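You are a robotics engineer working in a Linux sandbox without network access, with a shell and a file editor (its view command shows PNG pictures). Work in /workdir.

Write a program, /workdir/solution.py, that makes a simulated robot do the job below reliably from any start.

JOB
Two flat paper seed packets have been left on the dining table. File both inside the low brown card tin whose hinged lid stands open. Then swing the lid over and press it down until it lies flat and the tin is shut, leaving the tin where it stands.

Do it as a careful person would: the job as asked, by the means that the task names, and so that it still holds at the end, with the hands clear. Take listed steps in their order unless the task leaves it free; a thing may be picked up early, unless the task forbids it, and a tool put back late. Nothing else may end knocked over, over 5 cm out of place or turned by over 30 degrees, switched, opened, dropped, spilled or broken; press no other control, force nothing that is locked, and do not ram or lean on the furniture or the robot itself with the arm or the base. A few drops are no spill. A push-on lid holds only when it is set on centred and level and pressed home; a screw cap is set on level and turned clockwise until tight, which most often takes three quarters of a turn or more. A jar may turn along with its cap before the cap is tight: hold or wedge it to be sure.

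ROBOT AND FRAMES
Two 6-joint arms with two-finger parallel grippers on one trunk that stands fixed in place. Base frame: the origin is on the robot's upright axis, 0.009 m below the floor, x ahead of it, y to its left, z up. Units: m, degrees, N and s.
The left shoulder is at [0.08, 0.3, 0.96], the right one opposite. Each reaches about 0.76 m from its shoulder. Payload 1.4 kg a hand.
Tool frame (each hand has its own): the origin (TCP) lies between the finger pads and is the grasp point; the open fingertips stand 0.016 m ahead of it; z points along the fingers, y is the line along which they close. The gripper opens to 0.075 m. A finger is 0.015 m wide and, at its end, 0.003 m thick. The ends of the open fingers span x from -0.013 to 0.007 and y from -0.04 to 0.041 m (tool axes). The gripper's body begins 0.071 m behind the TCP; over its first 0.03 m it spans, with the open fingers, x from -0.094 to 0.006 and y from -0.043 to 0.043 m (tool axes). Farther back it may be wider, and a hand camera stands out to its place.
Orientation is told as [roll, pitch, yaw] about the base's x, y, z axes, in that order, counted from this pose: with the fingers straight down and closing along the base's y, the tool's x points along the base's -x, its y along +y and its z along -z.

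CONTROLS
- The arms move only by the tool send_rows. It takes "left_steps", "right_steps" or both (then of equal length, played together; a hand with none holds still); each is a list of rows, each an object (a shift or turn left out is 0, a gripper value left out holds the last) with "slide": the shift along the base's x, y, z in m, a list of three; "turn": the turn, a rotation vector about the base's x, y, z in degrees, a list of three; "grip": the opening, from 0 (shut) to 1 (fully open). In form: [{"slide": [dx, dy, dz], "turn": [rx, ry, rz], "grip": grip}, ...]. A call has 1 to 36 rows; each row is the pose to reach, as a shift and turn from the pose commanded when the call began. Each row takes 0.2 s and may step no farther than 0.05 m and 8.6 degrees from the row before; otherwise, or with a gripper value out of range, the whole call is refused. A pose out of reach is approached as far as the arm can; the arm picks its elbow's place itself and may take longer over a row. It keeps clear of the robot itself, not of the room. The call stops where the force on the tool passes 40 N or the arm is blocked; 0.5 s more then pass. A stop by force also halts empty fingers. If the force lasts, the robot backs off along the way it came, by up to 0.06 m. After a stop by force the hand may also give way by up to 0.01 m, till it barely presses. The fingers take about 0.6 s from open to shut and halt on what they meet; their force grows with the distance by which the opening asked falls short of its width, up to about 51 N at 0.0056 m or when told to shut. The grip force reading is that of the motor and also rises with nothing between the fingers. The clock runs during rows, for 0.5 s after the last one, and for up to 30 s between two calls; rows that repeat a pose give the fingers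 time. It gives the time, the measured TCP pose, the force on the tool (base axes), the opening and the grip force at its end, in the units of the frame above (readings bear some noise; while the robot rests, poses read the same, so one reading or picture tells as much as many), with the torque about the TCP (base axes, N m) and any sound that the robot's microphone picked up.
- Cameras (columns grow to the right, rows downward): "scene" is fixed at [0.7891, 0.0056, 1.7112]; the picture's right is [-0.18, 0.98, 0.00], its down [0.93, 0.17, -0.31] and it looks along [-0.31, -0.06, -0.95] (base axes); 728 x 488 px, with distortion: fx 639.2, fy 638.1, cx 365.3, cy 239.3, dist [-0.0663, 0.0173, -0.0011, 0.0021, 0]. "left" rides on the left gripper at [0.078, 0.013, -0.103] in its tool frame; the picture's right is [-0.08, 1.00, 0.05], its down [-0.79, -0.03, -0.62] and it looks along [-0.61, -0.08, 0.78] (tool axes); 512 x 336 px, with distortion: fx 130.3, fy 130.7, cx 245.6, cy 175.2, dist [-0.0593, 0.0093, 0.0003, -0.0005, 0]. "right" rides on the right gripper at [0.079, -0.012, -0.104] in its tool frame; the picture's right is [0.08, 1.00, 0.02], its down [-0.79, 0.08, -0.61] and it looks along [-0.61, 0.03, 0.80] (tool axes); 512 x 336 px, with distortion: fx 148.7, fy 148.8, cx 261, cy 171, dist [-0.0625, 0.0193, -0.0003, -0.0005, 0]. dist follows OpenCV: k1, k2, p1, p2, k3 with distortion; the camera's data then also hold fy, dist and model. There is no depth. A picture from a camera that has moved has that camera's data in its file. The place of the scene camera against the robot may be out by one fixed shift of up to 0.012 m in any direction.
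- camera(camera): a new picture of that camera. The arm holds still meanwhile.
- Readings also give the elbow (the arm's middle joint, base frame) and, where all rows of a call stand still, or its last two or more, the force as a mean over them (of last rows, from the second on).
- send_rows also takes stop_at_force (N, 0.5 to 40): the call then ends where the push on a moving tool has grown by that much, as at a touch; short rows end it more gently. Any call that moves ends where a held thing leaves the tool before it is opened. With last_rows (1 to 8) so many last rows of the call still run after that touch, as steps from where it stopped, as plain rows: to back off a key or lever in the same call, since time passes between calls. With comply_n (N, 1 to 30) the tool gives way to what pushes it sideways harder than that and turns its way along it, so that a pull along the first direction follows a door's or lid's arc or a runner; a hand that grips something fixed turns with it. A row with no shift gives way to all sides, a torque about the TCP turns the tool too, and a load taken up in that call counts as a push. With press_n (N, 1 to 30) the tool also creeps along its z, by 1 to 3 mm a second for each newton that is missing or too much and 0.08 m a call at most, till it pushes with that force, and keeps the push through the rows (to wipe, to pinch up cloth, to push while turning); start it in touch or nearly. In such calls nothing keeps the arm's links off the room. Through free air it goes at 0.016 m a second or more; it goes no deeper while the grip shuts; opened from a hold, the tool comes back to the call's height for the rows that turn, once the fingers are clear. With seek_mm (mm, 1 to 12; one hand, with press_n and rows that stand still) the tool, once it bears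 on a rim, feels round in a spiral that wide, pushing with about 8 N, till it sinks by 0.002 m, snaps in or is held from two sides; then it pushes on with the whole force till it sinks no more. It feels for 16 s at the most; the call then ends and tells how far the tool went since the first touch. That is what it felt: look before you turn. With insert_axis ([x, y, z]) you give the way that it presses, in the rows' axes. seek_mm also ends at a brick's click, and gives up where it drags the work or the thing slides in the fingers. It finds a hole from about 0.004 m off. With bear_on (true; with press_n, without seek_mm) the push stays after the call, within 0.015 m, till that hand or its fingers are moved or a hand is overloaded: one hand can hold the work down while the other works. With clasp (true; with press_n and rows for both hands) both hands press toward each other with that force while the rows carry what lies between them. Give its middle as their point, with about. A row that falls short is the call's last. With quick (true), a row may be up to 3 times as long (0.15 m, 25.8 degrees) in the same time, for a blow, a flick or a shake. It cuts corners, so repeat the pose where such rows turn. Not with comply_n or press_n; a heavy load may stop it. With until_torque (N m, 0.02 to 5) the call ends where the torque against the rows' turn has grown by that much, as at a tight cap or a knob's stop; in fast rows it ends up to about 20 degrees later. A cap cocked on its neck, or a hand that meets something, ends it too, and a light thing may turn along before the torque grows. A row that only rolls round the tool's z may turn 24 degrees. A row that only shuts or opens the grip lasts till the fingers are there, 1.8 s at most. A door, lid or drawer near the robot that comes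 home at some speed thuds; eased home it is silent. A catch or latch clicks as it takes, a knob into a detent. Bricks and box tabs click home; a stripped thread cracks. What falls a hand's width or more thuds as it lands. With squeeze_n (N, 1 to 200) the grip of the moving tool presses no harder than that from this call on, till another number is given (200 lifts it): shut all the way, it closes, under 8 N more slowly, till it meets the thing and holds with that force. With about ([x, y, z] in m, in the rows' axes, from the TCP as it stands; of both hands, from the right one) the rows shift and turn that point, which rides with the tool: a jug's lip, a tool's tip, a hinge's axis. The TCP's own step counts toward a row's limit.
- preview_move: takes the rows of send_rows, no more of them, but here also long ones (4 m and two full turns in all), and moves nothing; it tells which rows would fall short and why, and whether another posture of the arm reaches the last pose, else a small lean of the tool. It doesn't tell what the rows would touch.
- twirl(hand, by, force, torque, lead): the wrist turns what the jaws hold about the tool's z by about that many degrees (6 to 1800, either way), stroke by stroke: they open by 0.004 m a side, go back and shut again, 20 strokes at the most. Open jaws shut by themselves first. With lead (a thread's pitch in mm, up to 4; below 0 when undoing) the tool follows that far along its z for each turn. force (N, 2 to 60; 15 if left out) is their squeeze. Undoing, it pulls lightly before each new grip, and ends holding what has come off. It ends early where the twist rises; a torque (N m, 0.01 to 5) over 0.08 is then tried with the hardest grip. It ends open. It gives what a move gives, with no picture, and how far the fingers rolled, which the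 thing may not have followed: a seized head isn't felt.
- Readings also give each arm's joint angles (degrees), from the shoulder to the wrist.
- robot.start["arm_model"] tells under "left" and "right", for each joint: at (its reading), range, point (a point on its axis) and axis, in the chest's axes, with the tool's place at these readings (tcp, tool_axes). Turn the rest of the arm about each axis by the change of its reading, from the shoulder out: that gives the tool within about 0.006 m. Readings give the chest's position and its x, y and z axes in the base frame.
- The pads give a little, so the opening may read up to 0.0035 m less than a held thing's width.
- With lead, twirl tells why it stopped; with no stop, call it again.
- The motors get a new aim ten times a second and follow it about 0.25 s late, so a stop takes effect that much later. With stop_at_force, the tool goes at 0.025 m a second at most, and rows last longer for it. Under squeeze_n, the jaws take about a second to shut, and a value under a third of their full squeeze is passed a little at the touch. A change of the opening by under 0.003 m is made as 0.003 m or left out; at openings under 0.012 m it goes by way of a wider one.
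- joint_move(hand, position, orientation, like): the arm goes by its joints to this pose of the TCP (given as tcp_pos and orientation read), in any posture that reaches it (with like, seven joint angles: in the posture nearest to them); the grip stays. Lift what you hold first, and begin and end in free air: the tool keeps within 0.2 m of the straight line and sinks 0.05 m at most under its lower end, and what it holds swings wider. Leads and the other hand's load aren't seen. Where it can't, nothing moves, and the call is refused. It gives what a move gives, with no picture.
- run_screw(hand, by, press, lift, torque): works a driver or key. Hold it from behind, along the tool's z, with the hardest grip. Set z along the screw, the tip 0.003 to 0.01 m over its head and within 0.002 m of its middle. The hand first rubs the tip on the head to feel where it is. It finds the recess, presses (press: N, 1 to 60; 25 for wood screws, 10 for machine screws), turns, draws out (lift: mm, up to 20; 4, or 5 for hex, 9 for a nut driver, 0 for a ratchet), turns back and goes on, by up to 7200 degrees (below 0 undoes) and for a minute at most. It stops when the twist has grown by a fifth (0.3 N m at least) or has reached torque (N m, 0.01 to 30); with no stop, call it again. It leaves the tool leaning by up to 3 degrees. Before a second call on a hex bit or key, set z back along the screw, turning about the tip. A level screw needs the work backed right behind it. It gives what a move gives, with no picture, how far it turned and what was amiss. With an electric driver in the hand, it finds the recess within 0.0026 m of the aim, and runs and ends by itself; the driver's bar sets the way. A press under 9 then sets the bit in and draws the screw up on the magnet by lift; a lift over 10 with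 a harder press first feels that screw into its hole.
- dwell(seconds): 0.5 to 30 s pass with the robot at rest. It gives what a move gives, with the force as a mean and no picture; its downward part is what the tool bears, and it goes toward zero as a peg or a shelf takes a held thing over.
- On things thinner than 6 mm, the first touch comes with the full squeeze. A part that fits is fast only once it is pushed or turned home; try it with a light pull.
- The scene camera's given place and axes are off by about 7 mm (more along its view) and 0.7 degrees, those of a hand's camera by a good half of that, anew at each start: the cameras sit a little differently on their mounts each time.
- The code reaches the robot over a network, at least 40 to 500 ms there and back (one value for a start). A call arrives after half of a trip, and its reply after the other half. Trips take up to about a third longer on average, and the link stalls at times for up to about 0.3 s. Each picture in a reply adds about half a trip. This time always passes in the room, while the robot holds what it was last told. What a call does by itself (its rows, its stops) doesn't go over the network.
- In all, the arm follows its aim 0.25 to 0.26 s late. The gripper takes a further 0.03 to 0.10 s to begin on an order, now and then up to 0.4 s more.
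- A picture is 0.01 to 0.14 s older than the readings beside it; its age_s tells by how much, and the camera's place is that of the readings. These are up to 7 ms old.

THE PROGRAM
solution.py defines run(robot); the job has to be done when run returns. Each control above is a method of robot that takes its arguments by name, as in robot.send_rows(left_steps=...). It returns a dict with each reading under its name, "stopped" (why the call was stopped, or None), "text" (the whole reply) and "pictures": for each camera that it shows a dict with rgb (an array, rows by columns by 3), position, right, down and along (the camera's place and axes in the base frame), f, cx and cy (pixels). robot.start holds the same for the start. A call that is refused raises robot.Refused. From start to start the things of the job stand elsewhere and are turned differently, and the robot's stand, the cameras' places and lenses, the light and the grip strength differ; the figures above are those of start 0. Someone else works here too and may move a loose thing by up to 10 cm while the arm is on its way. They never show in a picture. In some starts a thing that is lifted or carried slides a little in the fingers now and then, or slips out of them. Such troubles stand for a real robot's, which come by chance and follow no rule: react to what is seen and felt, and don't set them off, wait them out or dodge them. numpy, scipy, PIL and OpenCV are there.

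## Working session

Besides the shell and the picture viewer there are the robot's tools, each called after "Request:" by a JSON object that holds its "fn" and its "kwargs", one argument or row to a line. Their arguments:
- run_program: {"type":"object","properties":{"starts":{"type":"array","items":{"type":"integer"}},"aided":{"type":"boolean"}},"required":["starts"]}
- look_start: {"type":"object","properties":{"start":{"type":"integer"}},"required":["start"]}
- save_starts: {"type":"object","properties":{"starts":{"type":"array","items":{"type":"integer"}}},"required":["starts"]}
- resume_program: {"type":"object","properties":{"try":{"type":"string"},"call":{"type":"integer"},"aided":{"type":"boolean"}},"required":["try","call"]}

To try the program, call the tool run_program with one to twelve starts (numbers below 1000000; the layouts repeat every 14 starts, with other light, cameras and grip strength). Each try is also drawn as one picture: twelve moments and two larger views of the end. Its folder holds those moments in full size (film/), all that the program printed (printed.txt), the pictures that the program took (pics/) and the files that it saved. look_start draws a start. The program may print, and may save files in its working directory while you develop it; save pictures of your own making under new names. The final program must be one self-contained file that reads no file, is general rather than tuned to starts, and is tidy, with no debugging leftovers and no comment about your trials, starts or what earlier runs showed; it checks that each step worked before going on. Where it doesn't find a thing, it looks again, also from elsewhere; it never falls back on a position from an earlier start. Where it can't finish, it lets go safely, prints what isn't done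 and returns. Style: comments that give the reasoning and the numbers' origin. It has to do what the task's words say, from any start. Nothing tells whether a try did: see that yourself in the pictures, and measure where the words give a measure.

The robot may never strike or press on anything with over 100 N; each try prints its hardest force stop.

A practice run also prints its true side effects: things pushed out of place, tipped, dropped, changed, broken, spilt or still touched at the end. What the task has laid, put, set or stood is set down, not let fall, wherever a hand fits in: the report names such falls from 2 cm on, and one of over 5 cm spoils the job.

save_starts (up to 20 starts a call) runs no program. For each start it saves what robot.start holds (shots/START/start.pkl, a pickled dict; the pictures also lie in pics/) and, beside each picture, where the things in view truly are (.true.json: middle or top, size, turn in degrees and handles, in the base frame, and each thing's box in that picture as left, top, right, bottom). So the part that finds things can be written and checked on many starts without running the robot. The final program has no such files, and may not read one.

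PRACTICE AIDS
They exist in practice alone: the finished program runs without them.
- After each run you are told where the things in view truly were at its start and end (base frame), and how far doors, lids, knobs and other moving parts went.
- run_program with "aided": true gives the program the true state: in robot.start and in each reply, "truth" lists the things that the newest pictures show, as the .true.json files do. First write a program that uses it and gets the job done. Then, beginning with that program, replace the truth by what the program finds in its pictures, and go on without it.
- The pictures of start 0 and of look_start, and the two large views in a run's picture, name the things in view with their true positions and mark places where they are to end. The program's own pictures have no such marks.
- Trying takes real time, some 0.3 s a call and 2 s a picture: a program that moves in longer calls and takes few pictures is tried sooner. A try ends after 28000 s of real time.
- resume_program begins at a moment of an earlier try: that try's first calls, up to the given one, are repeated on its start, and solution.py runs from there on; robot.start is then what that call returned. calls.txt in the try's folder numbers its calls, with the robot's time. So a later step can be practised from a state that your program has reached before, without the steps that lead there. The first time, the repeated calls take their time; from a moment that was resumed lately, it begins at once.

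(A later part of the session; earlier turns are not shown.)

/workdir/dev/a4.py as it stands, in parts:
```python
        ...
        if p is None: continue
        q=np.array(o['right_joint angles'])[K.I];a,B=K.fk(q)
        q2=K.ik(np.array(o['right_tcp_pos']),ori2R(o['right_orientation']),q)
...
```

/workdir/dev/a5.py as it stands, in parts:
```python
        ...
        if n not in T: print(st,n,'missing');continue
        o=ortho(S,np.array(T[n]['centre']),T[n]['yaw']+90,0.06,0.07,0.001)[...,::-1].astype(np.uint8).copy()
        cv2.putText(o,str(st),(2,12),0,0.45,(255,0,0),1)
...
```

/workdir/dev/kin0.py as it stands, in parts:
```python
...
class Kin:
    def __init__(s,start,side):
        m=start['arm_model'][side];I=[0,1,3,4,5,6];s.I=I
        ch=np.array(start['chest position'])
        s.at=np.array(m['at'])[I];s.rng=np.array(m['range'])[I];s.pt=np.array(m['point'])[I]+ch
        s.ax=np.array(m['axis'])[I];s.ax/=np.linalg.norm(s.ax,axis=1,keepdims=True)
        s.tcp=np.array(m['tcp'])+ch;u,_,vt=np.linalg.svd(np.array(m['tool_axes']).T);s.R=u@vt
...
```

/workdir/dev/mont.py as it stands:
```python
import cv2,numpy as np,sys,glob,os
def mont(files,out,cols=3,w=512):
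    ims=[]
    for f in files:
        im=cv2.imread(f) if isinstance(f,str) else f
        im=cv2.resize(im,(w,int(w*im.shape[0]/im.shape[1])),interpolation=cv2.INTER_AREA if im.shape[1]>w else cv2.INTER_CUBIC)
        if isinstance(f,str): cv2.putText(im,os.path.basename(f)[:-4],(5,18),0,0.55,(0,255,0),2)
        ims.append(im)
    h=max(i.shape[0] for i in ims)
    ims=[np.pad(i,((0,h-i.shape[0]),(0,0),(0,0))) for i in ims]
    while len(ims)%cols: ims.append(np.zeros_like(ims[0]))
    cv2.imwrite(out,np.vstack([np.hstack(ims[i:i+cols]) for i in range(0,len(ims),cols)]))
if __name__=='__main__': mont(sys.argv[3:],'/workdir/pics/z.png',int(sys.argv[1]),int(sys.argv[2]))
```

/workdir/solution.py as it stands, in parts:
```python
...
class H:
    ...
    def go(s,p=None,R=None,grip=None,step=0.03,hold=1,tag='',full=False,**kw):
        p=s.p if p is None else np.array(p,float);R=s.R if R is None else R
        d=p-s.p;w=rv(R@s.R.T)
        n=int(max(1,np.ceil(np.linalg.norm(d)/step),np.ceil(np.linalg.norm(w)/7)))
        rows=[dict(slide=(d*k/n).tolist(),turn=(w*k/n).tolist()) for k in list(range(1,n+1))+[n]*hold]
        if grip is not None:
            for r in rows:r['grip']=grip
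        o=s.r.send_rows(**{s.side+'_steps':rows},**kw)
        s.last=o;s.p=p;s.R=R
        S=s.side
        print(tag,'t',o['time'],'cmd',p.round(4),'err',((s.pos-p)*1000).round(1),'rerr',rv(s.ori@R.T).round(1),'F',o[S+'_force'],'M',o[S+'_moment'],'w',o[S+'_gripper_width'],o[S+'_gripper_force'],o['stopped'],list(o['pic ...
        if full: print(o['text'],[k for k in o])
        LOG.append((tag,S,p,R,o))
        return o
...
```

View /workdir/pics/z.png

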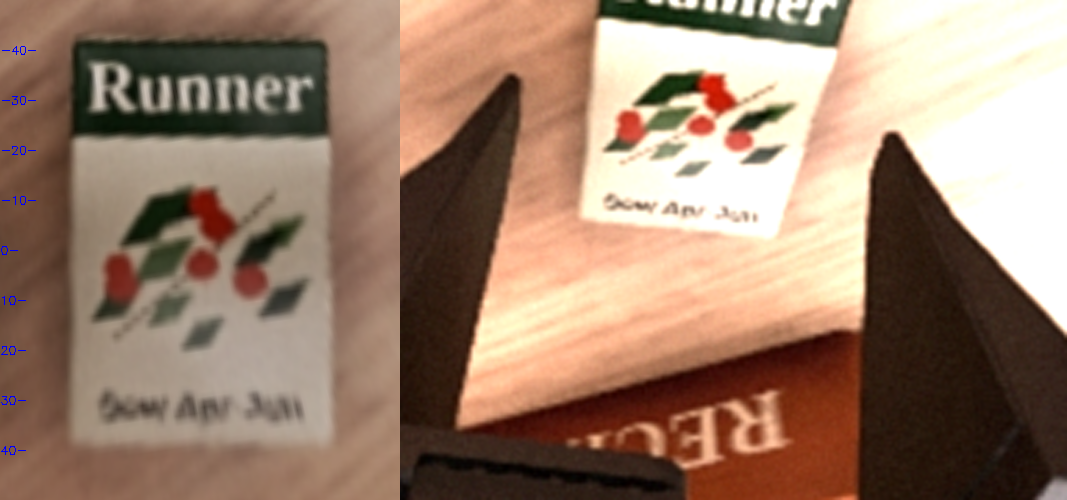

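```bash
cd /workdir; mkdir -p parts; cat > parts/p1_geo.py <<'E'
"""File two seed packets in the card tin and shut its lid."""

import copy
from dataclasses import dataclass, replace

import cv2
import numpy as np
from scipy.spatial.transform import Rotation

UP = np.array([0.0, 0.0, 1.0])
FINGERS_DOWN = np.diag([-1.0, 1.0, -1.0])

TABLE_Z = 0.75
PACKET_LENGTH, PACKET_WIDTH, PACKET_THICK = 0.078, 0.052, 0.005
FULL_OPENING = 0.075
TIP = np.array([0.0, 0.0, 0.016])


# ---------------------------------------------------------------- geometry

def turn(vector):
    """The rotation matrix of a rotation vector in degrees."""
    return Rotation.from_rotvec(np.asarray(vector, float), degrees=True).as_matrix()


def turn_vector(matrix):
    return Rotation.from_matrix(matrix).as_rotvec(degrees=True)


def nearest_rotation(matrix):
    """Readings are rounded, so their axes are made orthonormal again."""
    u, _, vt = np.linalg.svd(np.array(matrix, float))
    return u @ vt


def tool_axes(yaw, lean, roll=0.0):
    """Fingers down, their tips leaning by `lean` toward the heading `yaw`."""
    return turn([0, 0, yaw]) @ turn([roll, 0, 0]) @ turn([0, -lean, 0]) @ FINGERS_DOWN


def heading(yaw):
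    return np.array([np.cos(np.radians(yaw)), np.sin(np.radians(yaw)), 0.0])


def bearing(vector):
    return np.degrees(np.arctan2(vector[1], vector[0]))


def wrap(angle, period=360.0):
    return (angle + period / 2) % period - period / 2


def robust_fit(residuals, x, spread, rounds=5):
    """Gauss-Newton with Cauchy weights; residuals are in units of their noise,
    and `spread` is how far each unknown is expected to lie from zero."""
    prior = 1 / np.asarray(spread) ** 2
    for _ in range(rounds):
        r = residuals(x)
        steps = np.diag(np.asarray(spread) * 1e-3)
        jac = np.stack([(residuals(x + s) - r) / s.sum() for s in steps], axis=1)
        weight = 1 / (1 + r * r)
        x = x - np.linalg.solve(jac.T @ (weight[:, None] * jac) + np.diag(prior),
                                jac.T @ (weight * r) + prior * x)
    return x


# ---------------------------------------------------------------- pictures

def blur(image, sigma):
    return cv2.GaussianBlur(image.astype(np.float32), (0, 0), sigma)


def sample(image, uv):
    """Bilinear lookup at an array of pixel places of any shape."""
    flat = uv.reshape(uv.shape[0], -1, 2).astype(np.float32)
    out = cv2.remap(image, flat, None, cv2.INTER_LINEAR, borderMode=cv2.BORDER_REPLICATE)
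    return out.reshape(uv.shape[:-1] + image.shape[2:])


def level_grid(centre, half, pitch, yaw=0.0):
    """A level square of points; its rows advance along `yaw`, its columns to the left."""
    steps = np.arange(-round(half / pitch), round(half / pitch) + 1) * pitch
    return (np.asarray(centre) + steps[:, None, None] * heading(yaw)
            + steps[None, :, None] * heading(yaw + 90))


class View:
    """A picture with its camera. Colours are kept as logarithms, so that exposure
    and colour cast drop out of all differences."""

    def __init__(self, picture):
        self.log = np.log(np.asarray(picture["rgb"], np.float32) + 8)
        self.position = np.array(picture["position"], float)
        self.axes = nearest_rotation([picture[k] for k in ("right", "down", "along")]).T
        self.focal = np.array([picture["f"], picture.get("fy", picture["f"])])
        self.middle = np.array([picture["cx"], picture["cy"]])
        self.distortion = np.array(picture.get("dist", np.zeros(5)), float)

    def moved(self, shift, rotation=(0, 0, 0)):
        other = copy.copy(self)
        other.position = self.position + shift
        other.axes = turn(rotation) @ self.axes
        return other

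    def project(self, points):
        local = (points - self.position) @ self.axes
        depth = np.maximum(local[..., 2], 1e-3)
        x, y = local[..., 0] / depth, local[..., 1] / depth
        k1, k2, p1, p2, k3 = self.distortion
        r2 = np.minimum(x * x + y * y, 8.0)  # the lens model ends outside the picture
        gain = 1 + r2 * (k1 + r2 * (k2 + r2 * k3))
        gain += 2 * np.clip(p1 * y + p2 * x, -0.02, 0.02)
        return np.stack([x * gain + p2 * r2, y * gain + p1 * r2], -1) * self.focal + self.middle

    def shows(self, uv):
        return np.all((uv > 1) & (uv < np.array(self.log.shape[1::-1]) - 2), axis=-1)

    def colours(self, points):
        """The log colours at these points, and whether each is in the picture."""
        uv = self.project(points)
        return sample(self.log, uv), self.shows(uv)

E
cat > parts/p3_packet.py <<'E'

# ---------------------------------------------------------------- finding the packets

@dataclass
class Packet:
    centre: np.ndarray  # of its upper face
    yaw: float          # of its length, from the title band to the plain end
    score: float


def packet_patterns(pitch):
    """Three patterns for a packet whose rows run from its title band to its plain end:
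    the brightness of its print, its outline, and paper against the ground round it."""
    fine = 4
    rows, cols = (2 * round((side / 2 + 0.005) / pitch) + 1
                  for side in (PACKET_LENGTH, PACKET_WIDTH))
    a, b = np.meshgrid(*[((np.arange(n * fine) + 0.5) / fine - n / 2) * pitch * 1000
                         for n in (rows, cols)], indexing="ij")
    end, side, b = np.abs(a) - PACKET_LENGTH * 500, np.abs(b) - PACKET_WIDTH * 500, np.abs(b)
    # In mm from the middle: a 17 mm dark band with a light title, a picture, a line of text.
    ink = np.ones_like(a)
    ink[a < -22] = 0.0
    ink[(np.abs(a + 30.5) < 3.5) & (b < 22)] = 0.45
    ink[np.hypot((a - 3) / 15, b / 20) < 1] = 0.6
    ink[(np.abs(a - 32) < 2) & (b < 20)] = 0.75
    paper = (end < 0) & (side < 0)
    ends = (np.abs(end) < 1.5) & (side < -2)
    sides = (np.abs(side) < 1.5) & (end < -2)
    outline = (ends / ends.sum() - sides / sides.sum()) * fine ** 2 / 2
    return [cv2.resize(p.astype(np.float32), (cols, rows), interpolation=cv2.INTER_AREA)
            for p in (ink, outline, paper)]


def packet_scores(colours, patterns, pitch):
    """How well a packet fits at each place of a rectified picture, 1 at best."""
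    ink, outline, paper = patterns
    rim = round(0.0065 / pitch)
    inner = np.s_[rim:-rim, rim:-rim]
    brightness = np.exp(colours.mean(axis=2))
    printed = cv2.matchTemplate(blur(brightness, 0.0015 / pitch)[inner],
                                blur(ink, 0.0015 / pitch)[inner], cv2.TM_CCOEFF_NORMED)
    along, across = ((g * g).sum(axis=2) for g in np.gradient(blur(colours, 0.7), axis=(0, 1)))
    direction = (along - across) / (along + across + (20 * pitch) ** 2)
    outlined = cv2.matchTemplate(direction, outline, cv2.TM_CCORR)
    # Wood and tin are both warmer in colour than paper or green ink.
    coolness = colours[..., 2] - colours[..., 0]
    paler = cv2.matchTemplate(coolness, paper, cv2.TM_CCOEFF_NORMED)
    return 0.5 * printed + 0.3 * outlined + 0.2 * paler


def best_packet(view, centre, reach, yaws, pitch):
    patterns = packet_patterns(pitch)
    found = []
    for yaw in yaws:
        grid = level_grid(centre, reach + 0.047, pitch, yaw)
        trim = (patterns[0].shape[0] - patterns[0].shape[1]) // 2
        grid = grid[:, trim:-trim]
        colours, shown = view.colours(grid)
        scores = packet_scores(colours, patterns, pitch)
        di, dj = (n // 2 for n in patterns[0].shape)
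        scores *= shown[di:-di, dj:-dj]
        peaks = (scores == cv2.dilate(scores, np.ones((9, 9)))) & (scores > 0.3)
        found += [Packet(grid[i + di, j + dj], yaw, float(scores[i, j]))
                  for i, j in np.argwhere(peaks)]
    return sorted(found, key=lambda p: -p.score)


def find_packets(view, centre, reach, yaws=range(0, 360, 8), least=0.55):
    rough = []
    for p in best_packet(view, centre, reach, yaws, 0.0025):
        if len(rough) < 6 and all(np.linalg.norm(p.centre - q.centre) > 0.03 for q in rough):
            rough.append(p)
    fine = []
    for p in rough:
        fine += best_packet(view, p.centre, 0.005, p.yaw + np.arange(-6, 7), 0.00075)[:1]
    return sorted((p for p in fine if p.score > least), key=lambda p: -p.score)

E
cat > dev/ld.py <<'E'
import sys,pickle,json,glob,time,types
sys.path.insert(0,'/workdir/dev')
from mont import mont
_m=types.ModuleType('sol');sys.modules['sol']=_m
for _f in sorted(glob.glob('/workdir/parts/p*.py')): exec(compile(open(_f).read(),_f,'exec'),_m.__dict__)
from sol import *
import sol
np.set_printoptions(precision=3,suppress=True,linewidth=200)
def shot(st):
    d=pickle.load(open(f'/workdir/shots/{st}/start.pkl','rb'))
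    return d,{x['name']:x for x in json.load(open(f'/workdir/shots/{st}/pics/000_scene.true.json'))['things']}
def bgr(lg): return np.clip(np.exp(lg)-8,0,255).astype(np.uint8)[...,::-1].copy()
PK=('packet of broad bean seed','packet of runner seed')
E
cat > dev/t_pk.py <<'E'
from ld import *
R=[];t=time.time()
for st in range(int(sys.argv[1]),int(sys.argv[2])):
    d,T=shot(st);v=View(d['pictures']['scene'])
    F=find_packets(v,[0.55,0,0.755],0.45,least=0.3)
    s=[0,0];fp=(0,None);ye=0
    for p in F:
        k=[i for i,n in enumerate(PK) if np.linalg.norm(p.centre[:2]-T[n]['centre'][:2])<0.04]
        if k and s[k[0]]==0: s[k[0]]=p.score;ye=max(ye,abs(wrap(p.yaw-T[PK[k[0]]]['yaw']-90)))
        elif p.score>fp[0]: fp=(p.score,p.centre,min(np.linalg.norm(p.centre[:2]-T[n]['centre'][:2]) for n in PK))
    R.append(s+[fp[0],ye])
    if min(s)<0.65 or fp[0]>0.53 or ye>3: print(st,np.array(s),fp,ye)
print(np.percentile(R,[0,5,50,95,100],axis=0),(time.time()-t)/len(R))
E
python3 dev/t_pk.py 0 100
```

```text
0 [0.808 0.791] (0.6663939952850342, array([0.333, 0.451, 0.755]), np.float64(0.36521517630021894)) 179.0
1 [0.849 0.794] (0.5761064887046814, array([0.61 , 0.023, 0.755]), np.float64(0.17457680974287515)) 180.0
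2 [0.853 0.   ] (0.5877033472061157, array([0.317, 0.276, 0.755]), np.float64(0.09722479133743259)) 180.0
3 [0.852 0.838] (0.624988853931427, array([ 0.593, -0.164,  0.755]), np.float64(0.21172591858710915)) 180.0
4 [0.861 0.794] (0.6431992650032043, array([ 0.592, -0.413,  0.755]), np.float64(0.1486538405272894)) 180.0
5 [0.808 0.733] (0.6135272979736328, array([0.368, 0.172, 0.755]), np.float64(0.23525198356580582)) 180.0
6 [0.871 0.857] (0.5922656059265137, array([0.39 , 0.227, 0.755]), np.float64(0.1430472215776075)) 180.0
7 [0.839 0.83 ] (0.6216750741004944, array([ 0.499, -0.42 ,  0.755]), np.float64(0.22038764539931147)) 180.0
8 [0.8   0.767] (0.569735586643219, array([ 0.57 , -0.103,  0.755]), np.float64(0.20672941091795727)) 180.0
9 [0.829 0.808] (0.5965749025344849, array([0.313, 0.291, 0.755]), np.float64(0.2078259097577105)) 180.0
10 [0.845 0.823] (0.6085848808288574, array([0.354, 0.172, 0.755]), np.float64(0.14750655766491444)) 180.0
11 [0.846 0.827] (0.6323124170303345, array([0.111, 0.4  , 0.755]), np.float64(0.521403032969726)) 180.0
12 [0.863 0.871] (0.5995767116546631, array([0.378, 0.168, 0.755]), np.float64(0.11301934242936641)) 180.0
13 [0.859 0.845] (0.5923677682876587, array([0.744, 0.502, 0.755]), np.float64(0.48681664941003877)) 180.0
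14 [0.874 0.884] (0.6204460263252258, array([ 0.508, -0.348,  0.755]), np.float64(0.12651408024405814)) 180.0
15 [0.844 0.772] (0.5995718240737915, array([ 0.179, -0.428,  0.755]), np.float64(0.4507275607028145)) 180.0
16 [0.841 0.799] (0.5972779393196106, array([0.329, 0.288, 0.755]), np.float64(0.09349394677807703)) 180.0
17 [0.849 0.825] (0.6383118033409119, array([ 0.604, -0.166,  0.755]), np.float64(0.2228724918496986)) 180.0
18 [0.863 0.843] (0.6368590593338013, array([ 0.563, -0.383,  0.755]), np.float64(0.13532591410221906)) 180.0
19 [0.854 0.83 ] (0.627104640007019, array([0.681, 0.432, 0.755]), np.float64(0.33298066760699496)) 180.0
20 [0.84  0.847] (0.6007446646690369, array([ 0.631, -0.013,  0.755]), np.float64(0.19575915983415887)) 180.0
21 [0.831 0.799] (0.5961911678314209, array([ 0.405, -0.002,  0.755]), np.float64(0.21317104545431514)) 180.0
22 [0.874 0.82 ] (0.6077567338943481, array([0.345, 0.161, 0.755]), np.float64(0.18466084626546192)) 180.0
23 [0.829 0.759] (0.6344782710075378, array([ 0.137, -0.462,  0.755]), np.float64(0.3786929982550235)) 180.0
24 [0.846 0.824] (0.5622100234031677, array([ 0.109, -0.29 ,  0.755]), np.float64(0.38212063473882024)) 180.0
25 [0.846 0.814] (0.5848224759101868, array([ 0.123, -0.31 ,  0.755]), np.float64(0.49580588118488694)) 180.0
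26 [0.86 0.85] (0.5812857151031494, array([0.401, 0.172, 0.755]), np.float64(0.10280124975713843)) 180.0
27 [0.867 0.801] (0.5554409027099609, array([ 0.702, -0.044,  0.755]), np.float64(0.2956242828655209)) 180.0
28 [0.863 0.846] (0.5722673535346985, array([0.697, 0.016, 0.755]), np.float64(0.20200279566953327)) 180.0
29 [0.865 0.828] (0.5572242736816406, array([0.61 , 0.035, 0.755]), np.float64(0.18248287590894668)) 180.0
30 [0.862 0.866] (0.5792058706283569, array([0.701, 0.473, 0.755]), np.float64(0.3842371060804026)) 180.0
31 [0.859 0.826] (0.6231210827827454, array([0.371, 0.215, 0.755]), np.float64(0.22910732708016235)) 180.0
32 [0.86  0.847] (0.5840052366256714, array([0.336, 0.08 , 0.755]), np.float64(0.16341734805557606)) 179.0
33 [0.854 0.737] (0.602777361869812, array([0.364, 0.191, 0.755]), np.float64(0.24492268785733232)) 180.0
34 [0.852 0.81 ] (0.5705780982971191, array([0.417, 0.223, 0.755]), np.float64(0.13165358347325648)) 180.0
35 [0.816 0.804] (0.5966997146606445, array([0.404, 0.015, 0.755]), np.float64(0.22149769021587368)) 179.0
36 [0.804 0.771] (0.6204172372817993, array([0.332, 0.161, 0.755]), np.float64(0.19680786299302924)) 180.0
37 [0.863 0.846] (0.6057217121124268, array([0.496, 0.418, 0.755]), np.float64(0.15761583793269252)) 180.0
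38 [0.875 0.844] (0.6075233221054077, array([0.329, 0.187, 0.755]), np.float64(0.17665295802413372)) 180.0
39 [0.862 0.844] (0.5721128582954407, array([0.377, 0.257, 0.755]), np.float64(0.22688251001111656)) 180.0
40 [0.888 0.879] (0.5961595177650452, array([0.391, 0.179, 0.755]), np.float64(0.11315784517945097)) 180.0
41 [0.864 0.848] (0.5916607975959778, array([0.119, 0.378, 0.755]), np.float64(0.361274017682895)) 180.0
42 [0.84  0.816] (0.6619065403938293, array([0.462, 0.467, 0.755]), np.float64(0.3113475996181343)) 180.0
43 [0.843 0.826] (0.6077508926391602, array([0.302, 0.138, 0.755]), np.float64(0.21451672717935413)) 180.0
44 [0.855 0.823] (0.6138401627540588, array([0.739, 0.434, 0.755]), np.float64(0.3929923497228673)) 180.0
45 [0.859 0.865] (0.6181356906890869, array([ 0.602, -0.308,  0.755]), np.float64(0.26796887922055607)) 180.0
46 [0.855 0.84 ] (0.5772521495819092, array([0.191, 0.251, 0.755]), np.float64(0.3051305007170047)) 180.0
47 [0.855 0.84 ] (0.6125364303588867, array([0.648, 0.422, 0.755]), np.float64(0.31628031805885964)) 179.0
48 [0.862 0.815] (0.5960531830787659, array([ 0.383, -0.086,  0.755]), np.float64(0.13388063885057835)) 179.0
49 [0.835 0.849] (0.5798066854476929, array([ 0.571, -0.459,  0.755]), np.float64(0.2879855306042318)) 180.0
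50 [0.859 0.808] (0.6226539611816406, array([0.349, 0.175, 0.755]), np.float64(0.1856082336447514)) 180.0
51 [0.813 0.784] (0.5831935405731201, array([0.312, 0.314, 0.755]), np.float64(0.21313393801775551)) 180.0
52 [0.857 0.853] (0.5886055827140808, array([0.532, 0.359, 0.755]), np.float64(0.26319775126801065)) 179.0
53 [0.867 0.829] (0.5701448917388916, array([ 0.381, -0.062,  0.755]), np.float64(0.18468564083888414)) 180.0
54 [0.816 0.855] (0.6039527654647827, array([ 0.392, -0.142,  0.755]), np.float64(0.17768314575814187)) 180.0
55 [0.822 0.794] (0.6709815263748169, array([0.605, 0.406, 0.755]), np.float64(0.322693030909639)) 180.0
56 [0.867 0.863] (0.6454632878303528, array([ 0.45 , -0.353,  0.755]), np.float64(0.17349945965333716)) 180.0
57 [0.867 0.808] (0.5807507038116455, array([ 0.412, -0.002,  0.755]), np.float64(0.11088069154057524)) 180.0
58 [0.844 0.839] (0.5827624797821045, array([0.554, 0.042, 0.755]), np.float64(0.21932790575711378)) 180.0
59 [0.853 0.823] (0.6203732490539551, array([ 0.602, -0.167,  0.755]), np.float64(0.22135278679634177)) 180.0
60 [0.868 0.845] (0.5966941118240356, array([0.683, 0.372, 0.755]), np.float64(0.29600573291777)) 180.0
61 [0.826 0.711] (0.637333869934082, array([0.359, 0.195, 0.755]), np.float64(0.2512775427608262)) 180.0
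62 [0.873 0.85 ] (0.6203294992446899, array([0.4  , 0.213, 0.755]), np.float64(0.1266205458466364)) 180.0
63 [0.791 0.787] (0.5905333757400513, array([0.544, 0.292, 0.755]), np.float64(0.1523505262763087)) 180.0
64 [0.833 0.79 ] (0.5963776111602783, array([0.339, 0.174, 0.755]), np.float64(0.19527505687519642)) 180.0
65 [0.868 0.856] (0.5918711423873901, array([0.322, 0.301, 0.755]), np.float64(0.20085010175268495)) 179.0
66 [0.852 0.874] (0.5873209834098816, array([ 0.554, -0.073,  0.755]), np.float64(0.18706815290302506)) 179.0
67 [0.782 0.856] (0.6244211792945862, array([ 0.583, -0.446,  0.755]), np.float64(0.3632219901145146)) 179.0
68 [0.855 0.829] (0.5468276739120483, array([ 0.484, -0.033,  0.755]), np.float64(0.12142640182760518)) 180.0
69 [0.865 0.822] (0.653226375579834, array([0.538, 0.405, 0.755]), np.float64(0.28476525420071885)) 180.0
70 [0.849 0.831] (0.6353984475135803, array([ 0.522, -0.393,  0.755]), np.float64(0.1555356275833152)) 180.0
71 [0.831 0.75 ] (0.5810368061065674, array([0.637, 0.024, 0.755]), np.float64(0.19657854664230284)) 180.0
72 [0.84 0.85] (0.5775402188301086, array([0.563, 0.039, 0.755]), np.float64(0.22320029747538886)) 180.0
73 [0.843 0.788] (0.5821895003318787, array([ 0.532, -0.21 ,  0.755]), np.float64(0.15966197670515922)) 179.0
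74 [0.856 0.793] (0.625328540802002, array([0.64 , 0.357, 0.755]), np.float64(0.2563548985891066)) 180.0
75 [0.872 0.821] (0.6015797853469849, array([0.687, 0.456, 0.755]), np.float64(0.35825654567804777)) 180.0
76 [0.861 0.847] (0.6069562435150146, array([0.411, 0.206, 0.755]), np.float64(0.11700907322687264)) 180.0
77 [0.832 0.774] (0.596316397190094, array([0.448, 0.237, 0.755]), np.float64(0.16309961850267396)) 180.0
78 [0.831 0.778] (0.6018720865249634, array([0.35 , 0.174, 0.755]), np.float64(0.18509508180388506)) 180.0
79 [0.671 0.813] (0.5958266854286194, array([ 0.124, -0.468,  0.755]), np.float64(0.3913569036044759)) 180.0
80 [0.859 0.835] (0.5958470106124878, array([ 0.302, -0.177,  0.755]), np.float64(0.24015564109878748)) 180.0
81 [0.824 0.793] (0.5660827159881592, array([0.353, 0.257, 0.755]), np.float64(0.2503231021108273)) 180.0
82 [0.857 0.862] (0.5988195538520813, array([0.384, 0.174, 0.755]), np.float64(0.11386984245490178)) 180.0
83 [0.865 0.844] (0.5842318534851074, array([0.72 , 0.498, 0.755]), np.float64(0.4671853953552872)) 180.0
84 [0.863 0.88 ] (0.6503018140792847, array([ 0.458, -0.368,  0.755]), np.float64(0.17602024031343663)) 180.0
85 [0.851 0.859] (0.6027397513389587, array([0.373, 0.301, 0.755]), np.float64(0.15900388795431514)) 180.0
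86 [0.869 0.825] (0.5941954851150513, array([0.312, 0.28 , 0.755]), np.float64(0.10365278110391321)) 179.0
87 [0.883 0.844] (0.596286416053772, array([0.358, 0.341, 0.755]), np.float64(0.30270767493527406)) 180.0
88 [0.851 0.817] (0.6102249622344971, array([ 0.646, -0.451,  0.755]), np.float64(0.17780060390719848)) 180.0
89 [0.872 0.836] (0.6120611429214478, array([0.365, 0.19 , 0.755]), np.float64(0.24399792653671884)) 180.0
90 [0.839 0.825] (0.7017292380332947, array([ 0.249, -0.245,  0.755]), np.float64(0.26302733145371027)) 179.0
91 [0.832 0.836] (0.5939494371414185, array([ 0.351, -0.283,  0.755]), np.float64(0.09542102576612724)) 180.0
92 [0.862 0.838] (0.6225694417953491, array([0.352, 0.163, 0.755]), np.float64(0.17899849361451803)) 180.0
93 [0.873 0.833] (0.6077133417129517, array([0.303, 0.306, 0.755]), np.float64(0.21995245514771988)) 180.0
94 [0.851 0.796] (0.5860265493392944, array([0.335, 0.189, 0.755]), np.float64(0.17251793775373359)) 180.0
95 [0.848 0.805] (0.6022263765335083, array([0.36 , 0.258, 0.755]), np.float64(0.24413868754550225)) 179.0
96 [0.883 0.786] (0.579975426197052, array([0.584, 0.434, 0.755]), np.float64(0.3722493826644001)) 179.0
97 [0.859 0.859] (0.5711056590080261, array([ 0.54 , -0.347,  0.755]), np.float64(0.13004417658103223)) 180.0
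98 [0.85  0.855] (0.6267834305763245, array([ 0.622, -0.428,  0.755]), np.float64(0.17557850808114298)) 179.0
99 [0.867 0.826] (0.6065602898597717, array([ 0.374, -0.275,  0.755]), np.float64(0.21124856644196177)) 180.0
[[  0.671   0.      0.547 179.   ]
 [  0.807   0.759   0.57  179.   ]
 [  0.854   0.827   0.599 180.   ]
 [  0.874   0.866   0.65  180.   ]
 [  0.888   0.884   0.702 180.   ]] 1.3839672541618346
```

```bash
cd /workdir; python3 - <<'E'
s=open('parts/p3_packet.py').read()
a=s.index("    ends = (np.abs(end)");b=s.index("def best_packet")
s=s[:a]+'''    ends = (np.abs(end) < 1.5) & (side < -2)
    sides = (np.abs(side) < 1.5) & (end < -2)
    edges = [ends & (a < 0), ends & (a > 0), sides & left, sides & ~left]
    return [cv2.resize(p.astype(np.float32), (cols, rows), interpolation=cv2.INTER_AREA)
            for p in (ink, paper, *edges)]


def packet_scores(colours, patterns, pitch):
    """How well a packet fits at each place of a rectified picture, 1 at best."""
    ink, paper, *edges = patterns
    rim, band = round(0.0065 / pitch), round(0.025 / pitch)
    brightness, ink = (blur(p, 0.0015 / pitch) for p in (np.exp(colours.mean(axis=2)), ink))
    # Any dark border resembles the band, so the part below the band is also judged alone.
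    printed = sum(cv2.matchTemplate(brightness[part], ink[part], cv2.TM_CCOEFF_NORMED)
                  for part in (np.s_[rim:-rim, rim:-rim], np.s_[band:-rim, rim:-rim])) / 2
    along, across = ((g * g).sum(axis=2) for g in np.gradient(blur(colours, 0.7), axis=(0, 1)))
    direction = (along - across) / (along + across + (20 * pitch) ** 2)
    outlined = [cv2.matchTemplate(direction, sign * edge / edge.sum(), cv2.TM_CCORR)
                for sign, edge in zip((1, 1, -1, -1), edges)]
    outlined = np.sort(outlined, axis=0)[:3].mean(axis=0)
    # Wood and tin are both warmer in colour than paper or green ink.
    coolness = colours[..., 2] - colours[..., 0]
    paler = cv2.matchTemplate(coolness, paper, cv2.TM_CCOEFF_NORMED)
    return 0.5 * printed + 0.3 * outlined + 0.2 * paler


'''+s[b:]
s=s.replace("    end, side, b = np.abs(a) - PACKET_LENGTH * 500, np.abs(b) - PACKET_WIDTH * 500, np.abs(b)\n","    left, b = b > 0, np.abs(b)\n    end, side = np.abs(a) - PACKET_LENGTH * 500, b - PACKET_WIDTH * 500\n")
open('parts/p3_packet.py','w').write(s)
s=open('dev/t_pk.py').read()
s=s.replace("['yaw']-90","['yaw']+90").replace("fp[0]>0.53","fp[0]>0.55")
open('dev/t_pk.py','w').write(s)
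E
python3 dev/t_pk.py 0 50 | tail -12 & python3 dev/t_pk.py 50 100 | tail -12; wait
cat > dev/t_tip.py <<'E'
from ld import *
def tips(v,tcp,R):
    out=[]
    for sg in (-1,1):
        t=tcp+R@[0,sg*0.039,0.016];ray=t-v.position;ray/=np.linalg.norm(ray)
        a=R@[0.25,0,1];a-=ray*(a@ray);a/=np.linalg.norm(a);b=np.cross(ray,a)
        s=np.arange(-0.02,0.0201,0.00025);G=t+s[:,None,None]*a+s[None,:,None]*b
        g=np.exp(v.colours(G)[0]).max(2);lo,hi=np.percentile(g,3),np.percentile(g,50)
        if np.percentile(g[100:],2)<2.2*lo: return None
        n,lab=cv2.connectedComponents((g<0.5*(lo+hi)).astype(np.uint8));k=np.bincount(lab[0],minlength=n)[1:].argmax()+1
        ij=np.argwhere(lab==k);top=ij[:,0].max();j=ij[ij[:,0]>top-5,1].mean()
        out.append(R.T@(G[top,0]+j*0.00025*b-v.position))
    return out
for side in ('left','right'):
    A=[]
    for st in range(100):
        d,T=shot(st);v=View(d['pictures'][side]);R=Rotation.from_euler('xyz',d[side+'_orientation'],degrees=True).as_matrix()@FINGERS_DOWN;p=np.array(d[side+'_tcp_pos'])
        o=tips(v,p,R)
        if o is None: continue
        c=R.T@(v.position-p);q=[c+r*(0.016-c[2])/r[2] for r in o]
        A.append(np.r_[(q[0]+q[1])[:2]/2,(q[1]-q[0])[:2]]*1000)
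    print(side,len(A));print(np.percentile(A,[0,16,50,84,100],axis=0))
E
python3 dev/t_tip.py
```

```text
2 [0.745 0.   ] (0.449673056602478, array([0.319, 0.276, 0.755]), np.float64(0.09508051063482122)) 0
[[0.693 0.    0.402 0.   ]
 [0.704 0.697 0.408 0.   ]
 [0.746 0.779 0.453 1.   ]
 [0.767 0.817 0.483 1.   ]
 [0.779 0.835 0.495 1.   ]] 1.9231908655166625
61 [0.723 0.623] (0.4951670169830322, array([0.36 , 0.195, 0.755]), np.float64(0.2498439952236449)) 0
79 [0.528 0.765] (0.4642966687679291, array([ 0.447, -0.272,  0.755]), np.float64(0.11691295971493926)) 1.0
[[0.528 0.623 0.377 0.   ]
 [0.688 0.729 0.388 0.   ]
 [0.749 0.782 0.447 1.   ]
 [0.771 0.816 0.493 1.   ]
 [0.778 0.831 0.524 2.   ]] 1.9368545722961426
left 81
[[-1.841 -5.202 -1.201 58.419]
 [ 2.217 -2.404 -0.468 75.568]
 [ 5.247 -0.333 -0.033 78.351]
 [ 8.693  2.159  0.404 80.362]
 [10.56  11.429  7.017 92.471]]
right 82
[[-1.136 -5.831 -1.089 72.81 ]
 [ 1.702 -1.512 -0.538 75.907]
 [ 5.681  0.755 -0.15  78.297]
 [ 8.125  2.99   0.318 80.923]
 [10.371  6.735  1.088 83.874]]
```

```bash
cd /workdir; sed -i 's/^TIP = .*/TIP = np.array([0.0055, 0.0, 0.016])/' parts/p1_geo.py; sed -i 's/least=0.55/least=0.58/' parts/p3_packet.py
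cat > parts/p2_map.py <<'E'

# ---------------------------------------------------------------- the table as a map

GRAIN_PITCH = 0.00125  # a little finer than a pixel of the scene camera


def wood_grain(colours, shown, mostly_wood):
    """The fine pattern of the bare table top in a rectified picture, and where that is."""
    red, green, blue = np.moveaxis(blur(colours, 1), -1, 0)
    grey = colours.mean(axis=2)
    tone = np.dstack([red - blue, red - green, (red + green + blue) / 3])
    sure = shown & mostly_wood & (grey > np.log(70))  # brighter than the black fingers
    if not sure.any():
        return np.zeros_like(grey), np.zeros_like(grey)
    wood = shown & np.all(np.abs(tone - np.median(tone[sure], axis=0)) < [0.22, 0.11, 0.45], -1)
    wood &= np.abs(blur(grey, 1) - blur(grey, 3)) < 0.09  # outlines are bolder than grain
    wood = cv2.erode(wood.astype(np.float32), np.ones((7, 7)))

    def local_mean(image, sigma):
        return blur(image * wood, sigma) / (blur(wood, sigma) + 1e-6)

    grain = (local_mean(grey, 1) - local_mean(grey, 4)) * wood
    grain /= np.sqrt(local_mean(grain ** 2, 10) + 0.004 ** 2)
    return np.clip(grain, -2.5, 2.5).astype(np.float32), wood


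class TableMap:
    """The wood grain as the scene camera sees it. Matching a hand camera's picture to it
    tells where that camera truly is among the things that the scene camera found."""

    def __init__(self, scene):
        self.grid = level_grid([0.55, 0, TABLE_Z], 0.8, GRAIN_PITCH)
        self.grain = np.zeros(self.grid.shape[:2], np.float32)
        self.wood = np.zeros_like(self.grain)
        self.add(scene)

    def add(self, scene):
        """Fill in what earlier pictures did not show."""
        ahead = (np.abs(self.grid[..., 0] - 0.58) < 0.12) & (np.abs(self.grid[..., 1]) < 0.25)
        grain, wood = wood_grain(*scene.colours(self.grid), ahead)
        self.grain = np.where(self.wood > 0, self.grain, grain)
        self.wood = np.maximum(self.wood, wood)

    def matches(self, view, centre, search):
        """Patches of grain: where the view puts them, where the map has them, and a
        weight matrix, as a patch is pinned better across the grain than along it."""
        half, k = 160, 20 if search > 10 else 14
        corner = np.round((centre - self.grid[0, 0])[:2] / GRAIN_PITCH).astype(int) - half
        i0, j0 = np.clip(corner, search, len(self.grid) - 2 * half - search - 1)
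        grid = self.grid[i0:i0 + 2 * half, j0:j0 + 2 * half]
        colours, shown = view.colours(grid)
        # Grain seen at less than 27 degrees over the table is smeared.
        shown &= np.linalg.norm(grid - view.position, axis=2) < 2.2 * (view.position[2] - TABLE_Z)
        grain, wood = wood_grain(colours, shown, self.wood[i0:i0 + 2 * half, j0:j0 + 2 * half] > 0)

        def around(i, j, n):
            return np.s_[i - n:i + n + 1, j - n:j + n + 1]

        found = []
        for i in range(k, 2 * half - k, 12):
            for j in range(k, 2 * half - k, 12):
                if (wood[around(i, j, k)].mean() < 0.5
                        or self.wood[around(i + i0, j + j0, k)].mean() < 0.3):
                    continue
                fit = cv2.matchTemplate(self.grain[around(i + i0, j + j0, k + search)],
                                        grain[around(i, j, k)], cv2.TM_CCORR_NORMED)
                _, top, _, (b, a) = cv2.minMaxLoc(fit)
                if top < 0.35 or min(a, b) < 1 or max(a, b) >= 2 * search:
                    continue
                e = fit[around(a, b, 1)].astype(float)
                mixed = (e[0, 2] + e[2, 0] - e[2, 2] - e[0, 0]) / 4
                sharpness = np.array([[2 * top - e[2, 1] - e[0, 1], mixed],
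                                      [mixed, 2 * top - e[1, 2] - e[1, 0]]])
                if np.linalg.det(sharpness) < 1e-9:
                    continue
                rest = np.linalg.solve(2 * sharpness, [e[2, 1] - e[0, 1], e[1, 2] - e[1, 0]])
                shift = (np.array([a, b]) - search + rest) * GRAIN_PITCH
                weight = top * np.linalg.cholesky(sharpness / np.trace(sharpness)).T
                found.append((grid[i, j], grid[i, j, :2] + shift, weight))
        return found

    def register(self, view, centre):
        """The view with its camera at its true place, or None if the grain doesn't match."""
        x = np.zeros(6)
        for search in (36, 6, 3):  # pixels; the first covers all the stated camera errors
            now = view.moved(x[:3], x[3:])
            found = self.matches(now, centre, search)
            if len(found) < 10:
                return None
            seen, mapped, weight = map(np.array, zip(*found))
            if search > 10:
                _, agree = cv2.estimateAffine2D(seen[:, :2] * 1000, mapped * 1000,
                                                ransacReprojThreshold=4.0)
                seen, mapped, weight = (a[agree.ravel() > 0] for a in (seen, mapped, weight))
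            rays = (seen - now.position) @ now.axes

            def misses(x):
                trial = view.moved(x[:3], x[3:])
                d = rays @ trial.axes.T
                hit = trial.position + d * (TABLE_Z - trial.position[2]) / d[:, 2:]
                return np.einsum("nij,nj->ni", weight, hit[:, :2] - mapped).ravel() / 0.0004

            x = robust_fit(misses, x, [0.02] * 3 + [3.0] * 3, rounds=8)
        good = np.linalg.norm(misses(x).reshape(-1, 2), axis=1) < 1.5
        self.dbg = (int(good.sum()), len(good))
        if good.sum() < 12 or good.mean() < 0.7 or np.linalg.norm(x[3:]) > 12:
            return None
        return view.moved(x[:3], x[3:])

E
cat > parts/p5_arm.py <<'E'

# ---------------------------------------------------------------- an arm

JOINTS = [0, 1, 3, 4, 5, 6]  # the third of the seven readings is fixed at zero
FRICTION_LAG = np.array([0.2, 0.8, 0.5, 0.45, 0.3, 0.25])


class Chain:
    """The kinematics of one arm, for many poses at once."""

    def __init__(self, start, side):
        model, chest = start["arm_model"][side], np.array(start["chest position"])
        self.rest = np.array(model["at"])[JOINTS]
        self.low, self.high = np.array(model["range"])[JOINTS].T
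        self.points = np.array(model["point"])[JOINTS] + chest
        self.axes = np.array(model["axis"])[JOINTS]
        self.axes /= np.linalg.norm(self.axes, axis=1, keepdims=True)
        self.tcp = np.array(model["tcp"]) + chest
        self.tool = nearest_rotation(model["tool_axes"]).T

    def forward(self, joints):
        """TCP, tool axes, and each joint's point and axis, for rows of joint angles."""
        rot, shift = np.tile(np.eye(3), (len(joints), 1, 1)), np.zeros((len(joints), 3))
        points, axes = [], []
        for angle, axis, point in zip((joints - self.rest).T, self.axes, self.points):
            points.append(rot @ point + shift)
            axes.append(rot @ axis)
            rot = rot @ turn(angle[:, None] * axis)
            shift = points[-1] - rot @ point
        return rot @ self.tcp + shift, rot @ self.tool, np.stack(points, 1), np.stack(axes, 1)

    def inverse(self, tcps, tools, seed):
        """Joint angles for rows of poses, and the degrees left to the nearest joint's end
        (negative where a pose is out of reach)."""
        joints = np.broadcast_to(seed, (len(tcps), 6)).astype(float)
        for _ in range(30):
            tcp, tool, points, axes = self.forward(joints)
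            miss = np.hstack([tcps - tcp, np.radians(turn_vector(tools @ tool.swapaxes(1, 2)))])
            if np.abs(miss).max() < 1e-5:
                break
            jac = np.concatenate([np.cross(axes, tcp[:, None] - points), axes], axis=2)
            step = np.degrees(np.linalg.solve(jac @ jac.swapaxes(1, 2) + 1e-5 * np.eye(6),
                                              jac @ miss[..., None])[..., 0])
            joints += step / np.maximum(1, np.abs(step).max(axis=1, keepdims=True) / 25)
            joints = np.clip(joints, self.low - 3, self.high + 3)
        room = np.minimum(joints - self.low, self.high - joints).min(axis=1)
        return joints, np.where(np.abs(miss).max(axis=1) < 3e-4, room, -90.0)


class Arm:
    def __init__(self, robot, side, table):
        self.robot, self.side, self.table = robot, side, table
        self.chain = Chain(robot.start, side)
        self.note(robot.start)
        self.command = self.read_tcp, self.read_tool
        self.lags = np.array([-FRICTION_LAG, FRICTION_LAG])
        self.shift, self.twist = np.zeros(3), np.eye(3)
        self.mount_errors = []

    def note(self, reply):
        self.reply = reply
        self.read_tcp = np.array(reply[self.side + "_tcp_pos"])
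        angles = reply[self.side + "_orientation"]
        self.read_tool = Rotation.from_euler("xyz", angles, degrees=True).as_matrix() @ FINGERS_DOWN
        self.opening = reply[self.side + "_gripper_width"]
        self.joints = np.array(reply[self.side + "_joint angles"])[JOINTS]
        self.joints = self.joints_for(self.read_tcp, self.read_tool)

    def joints_for(self, tcp, tool):
        return self.chain.inverse(tcp[None], tool[None], self.joints)[0][0]

    @property
    def tool(self):
        return self.twist @ self.read_tool

    @property
    def tip(self):
        return self.read_tcp + self.shift + self.tool @ TIP

    def send(self, tcps, tools, opening=None, **options):
        for first in range(0, len(tcps), 36):
            poses = list(zip(tcps, tools))[first:first + 36]
            rows = [{"slide": (tcp - self.command[0]).tolist(),
                     "turn": turn_vector(tool @ self.command[1].T).tolist()} for tcp, tool in poses]
            if opening is not None:
                rows[0]["grip"] = float(np.clip(opening / FULL_OPENING, 0, 1))
            self.note(self.robot.send_rows(**{self.side + "_steps": rows}, **options))
            if self.reply["stopped"]:
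                self.command = self.read_tcp, self.read_tool
                return False
            self.command = poses[-1]
        return True

    def grip(self, opening, **options):
        return self.send([self.command[0]], [self.command[1]], opening, **options)

    def follow(self, tips, tools, free=True, **options):
        tcps = tips - tools @ TIP - self.shift
        joints, room = self.chain.inverse(tcps, self.twist.T @ tools, self.joints)
        if room.min() < 0:
            raise RuntimeError("out of reach")
        lag = np.clip(self.joints_for(*self.command) - self.joints, *self.lags)
        aims = []
        for step, joint in zip(np.diff(joints, axis=0, prepend=self.joints[None]), joints):
            lag = np.clip(lag + 8 * step, *self.lags)
            aims.append(joint + lag)
        done = self.send(*self.chain.forward(np.array(aims))[:2], **options)
        if done and free:
            surprise = np.clip(joints[-1] - self.joints, -0.6, 0.6)
            driven = lag == self.lags
            self.lags += surprise * (0.8 * driven + 0.5 * driven[::-1])
            self.lags[1] = np.maximum(self.lags[1], self.lags[0] + 0.1)
        return done

    def move(self, tip, tool=None, step=0.02, **options):
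        way, rotation = tip - self.tip, turn_vector((self.tool if tool is None else tool) @ self.tool.T)
        count = int(np.ceil(1.5 * max(np.linalg.norm(way) / step, np.linalg.norm(rotation) / 6.5))) + 1
        share = np.arange(1, count + 1)[:, None] / count
        share = share * share * (3 - 2 * share)
        return self.follow(self.tip + share * way, turn(share * rotation) @ self.tool, **options)

    def see_fingertips(self, view):
        camera = self.read_tool.T @ (view.position - self.read_tcp)
        seen = []
        for side in (-1, 1):
            tip = TIP + [0, side * 0.0391, 0]
            across = np.cross(tip - camera, [0.25, 0, 1])
            along = np.cross(across, tip - camera)
            steps = np.linspace(-0.016, 0.016, 129)
            grid = (tip + steps[:, None, None] * along / np.linalg.norm(along)
                    + steps[None, :, None] * across / np.linalg.norm(across))
            light = np.exp(view.colours(self.read_tcp + grid @ self.read_tool.T)[0]).max(axis=2)
            finger, ground = np.percentile(light, [1, 50])
            count, labels = cv2.connectedComponents(np.uint8(light < (finger + ground) / 2))
            dark = np.argwhere(labels > 0)
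            if count != 2 or ground < 2 * finger or not labels[0].any() or labels[-8:].any():
                return
            end = dark[:, 0].max()
            point = dark[dark[:, 0] > end - 5, 1]
            if np.ptp(point) > 28:
                return
            seen.append((tip, grid[end, round(point.mean())] - camera))
        squash = [np.eye(3) - np.outer(ray, ray) / (ray @ ray) for _, ray in seen]
        error = np.linalg.solve(sum(squash) + 0.01 * np.eye(3),
                                sum(s @ (tip - camera) for s, (tip, _) in zip(squash, seen)))
        if np.linalg.norm(error) < 0.015:
            self.mount_errors.append(error)

    def look(self):
        view = View(self.robot.camera(camera=self.side)["pictures"][self.side])
        if self.opening > FULL_OPENING - 0.0005:
            self.see_fingertips(view)
        if self.mount_errors:
            view = view.moved(self.read_tool @ np.median(self.mount_errors, axis=0))
        lever = view.position - self.read_tcp
        guess = view.moved(self.shift + self.twist @ lever - lever, turn_vector(self.twist))
        true = self.table.register(guess, (guess.position + self.tip) / 2)
        self.located = true is not None
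        if true is None:
            return guess
        self.twist = true.axes @ view.axes.T
        self.shift = true.position - self.twist @ lever - self.read_tcp
        return true

E
cat > dev/spy.py <<'E'

import pickle, builtins
_OUT=open('out.txt','w')
def say(*a): builtins.print(*a,file=_OUT,flush=True)
np.set_printoptions(precision=1,suppress=True,linewidth=200)
class Spy:
    def __init__(s,r): s.r=r;s.start=r.start;s.Refused=r.Refused;s.log=[('start',{},r.start)];s.T={};s._t(r.start)
    def _t(s,o):
        for x in o.get('truth',[]): s.T[x['name']]=x
    def __getattr__(s,n):
        def f(**k):
            o=getattr(s.r,n)(**k);s.log.append((n,k,o));s._t(o);return o
        return f
    def dump(s): pickle.dump(s.log,open('log.pkl','wb'))
def pinfo(P,z0): return (P['centre'][:2],round((P['centre'][2]-z0)*1000),[round((c[2]-z0)*1000) for c in P.get('corners',[])],round((P.get('top_z',z0)-z0)*1000))
def run(robot):
    s=Spy(robot)
    try: main(s)
    finally: s.dump()
E
cat > dev/e1.py <<'E'
def main(robot):
    N='packet of runner seed';z0=robot.T['recipes tin']['foot_top_z'][0]
    scene=View(robot.start['pictures']['scene']);M=TableMap(scene);a=Arm(robot,'right',M)
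    P=min(find_packets(scene,[0.5,-0.2,TABLE_Z+0.005],0.2),key=lambda p:p.centre[1])
    def st(tag):
        R=a.tool;e=a.tip-P.centre;o=a.reply
        say(tag,'tipz %.1f roll %.1f along %.1f across %.1f'%((a.tip[2]-TABLE_Z)*1000,np.degrees(np.arcsin(R[2,1])),e@heading(yaw)*1000,e@heading(yaw+90)*1000),'w',o['right_gripper_width'],o['right_gripper_force'],'Fz',o['right_force'][2],pinfo(robot.T[N],z0)[1:],(o['stopped'] or '')[:12],len(robot.log)-1)
    for lean,mode in TRIALS:
        a.grip(0.075,squeeze_n=200)
        for h in (0.06,0.025,0.012,0.010):
            yaw=wrap(P.yaw,180);R=tool_axes(yaw,lean)
            a.move(np.r_[P.centre[:2],TABLE_Z+h]-0.004*heading(yaw),R)
            v=a.look();P=find_packets(v,P.centre,0.12)[0]
        st('hover');say('mount',np.array(a.mount_errors[-3:]).ravel()*1000,M.dbg)
        a.grip(0.062)
        t=np.r_[P.centre[:2],TABLE_Z+0.006]-0.004*heading(yaw)
        for k in range(8):
            a.move(t,R,step=0.003,free=False)
            if a.tip[2]-t[2]>0.0015: break
            t[2]-=0.002
        a.look();st('touch')
        if mode<0.1: a.grip(mode)
        else: a.grip(0.040,squeeze_n=mode)
        a.look();st('grip %s %s'%(lean,mode))
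        t=a.tip
        for h in (0.004,0.012,0.03):
            a.move(t+h*UP,R,step=0.003);a.look();st('lift')
        a.note(robot.dwell(seconds=10));st('dwell')
        a.move(t+0.004*UP,R,step=0.005);a.grip(0.07);a.move(t+0.05*UP,R);st('up')
        P=find_packets(a.look(),P.centre,0.12,least=0.4)[0]
TRIALS=[(15,1),(15,0.047),(15,2)]
E
cat parts/p*.py dev/spy.py dev/e1.py > solution.py
```

```text
(no output)
```

Request:
{"fn": "run_program", "kwargs": {
  "starts": [5,13],
  "aided": true
}}

```text
start 5: the program ran to its end; ended at 135 s after 90 calls; force stops 0; side effects: none; picture: runs/009_start5/film.png
truly, at the start (base frame, m): packet of broad bean seed middle [0.595, 0.11, 0.749], turned -30.0 degrees; recipes tin middle [0.547, -0.054, 0.773], turned -11.0 degrees; packet of runner seed middle [0.462, -0.256, 0.749], turned 136.0 degrees; recipes tin lid middle [0.56, 0.019, 0.865], turned to 100.0 degrees (shut 0.0, open 105.0); toast rack middle [0.744, -0.394, 0.778], turned -44.0 degrees; sugar lump middle [0.782, -0.207, 0.766], turned -9.0 degrees; sugar lump middle [0.786, -0.186, 0.766], turned -9.0 degrees; sugar bowl middle [0.793, -0.199, 0.778], turned -9.0 degrees; sugar lump middle [0.801, -0.211, 0.766], turned -9.0 degrees; sugar lump middle [0.805, -0.19, 0.766], turned -9.0 degrees
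truly, at the end (base frame, m): packet of broad bean seed middle [0.595, 0.11, 0.749], turned -30.0 degrees; recipes tin middle [0.547, -0.054, 0.773], turned -11.0 degrees; packet of runner seed middle [0.479, -0.271, 0.749]; recipes tin lid middle [0.56, 0.019, 0.865], turned to 100.0 degrees (shut 0.0, open 105.0); toast rack middle [0.744, -0.394, 0.778], turned -44.0 degrees; sugar lump middle [0.782, -0.207, 0.766], turned -9.0 degrees; sugar lump middle [0.786, -0.186, 0.766], turned -9.0 degrees; sugar bowl middle [0.793, -0.199, 0.778], turned -9.0 degrees; sugar lump middle [0.801, -0.211, 0.766], turned -9.0 degrees; sugar lump middle [0.805, -0.19, 0.766], turned -9.0 degrees
truly, parts that move: recipes tin lid turns from 0 (shut) to 105 (open) degrees: 100 at the start, 100 to 100 on the way, 100 at the end

start 13: the program ran to its end; ended at 121 s after 83 calls; force stops 0; side effects: none; picture: runs/009_start13/film.png
truly, at the start (base frame, m): packet of broad bean seed middle [0.403, 0.154, 0.762], turned -130.0 degrees; recipes tin middle [0.579, 0.02, 0.786], turned -14.0 degrees; packet of runner seed middle [0.476, -0.234, 0.762], turned -46.0 degrees; recipes tin lid middle [0.598, 0.096, 0.878], turned to 103.6 degrees (shut 0.0, open 105.0); tea plate middle [0.807, 0.214, 0.775], turned 171.0 degrees; place mat middle [0.807, 0.214, 0.762], turned 171.0 degrees
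truly, at the end (base frame, m): packet of broad bean seed middle [0.403, 0.154, 0.762], turned -130.0 degrees; recipes tin middle [0.579, 0.02, 0.786], turned -14.0 degrees; packet of runner seed middle [0.47, -0.225, 0.762]; recipes tin lid middle [0.598, 0.096, 0.878], turned to 103.6 degrees (shut 0.0, open 105.0); sugar lump middle [0.858, -0.066, 0.78], turned 55.0 degrees; toast rack middle [0.896, -0.291, 0.791], turned 28.0 degrees; tea plate middle [0.807, 0.214, 0.775], turned 171.0 degrees; sugar lump middle [0.875, -0.078, 0.78], turned 55.0 degrees; sugar bowl middle [0.873, -0.064, 0.791], turned 55.0 degrees; place mat middle [0.807, 0.214, 0.762], turned 171.0 degrees; sugar lump middle [0.87, -0.05, 0.78], turned 55.0 degrees; sugar lump middle [0.887, -0.063, 0.78], turned 55.0 degrees
truly, parts that move: recipes tin lid turns from 0 (shut) to 105 (open) degrees: 103.6 at the start, 103.6 to 103.6 on the way, 103.6 at the end
```

```bash
cd /workdir; cat runs/005*/out.txt
```

```text
cat: 'runs/005*/out.txt': No such file or directory
```

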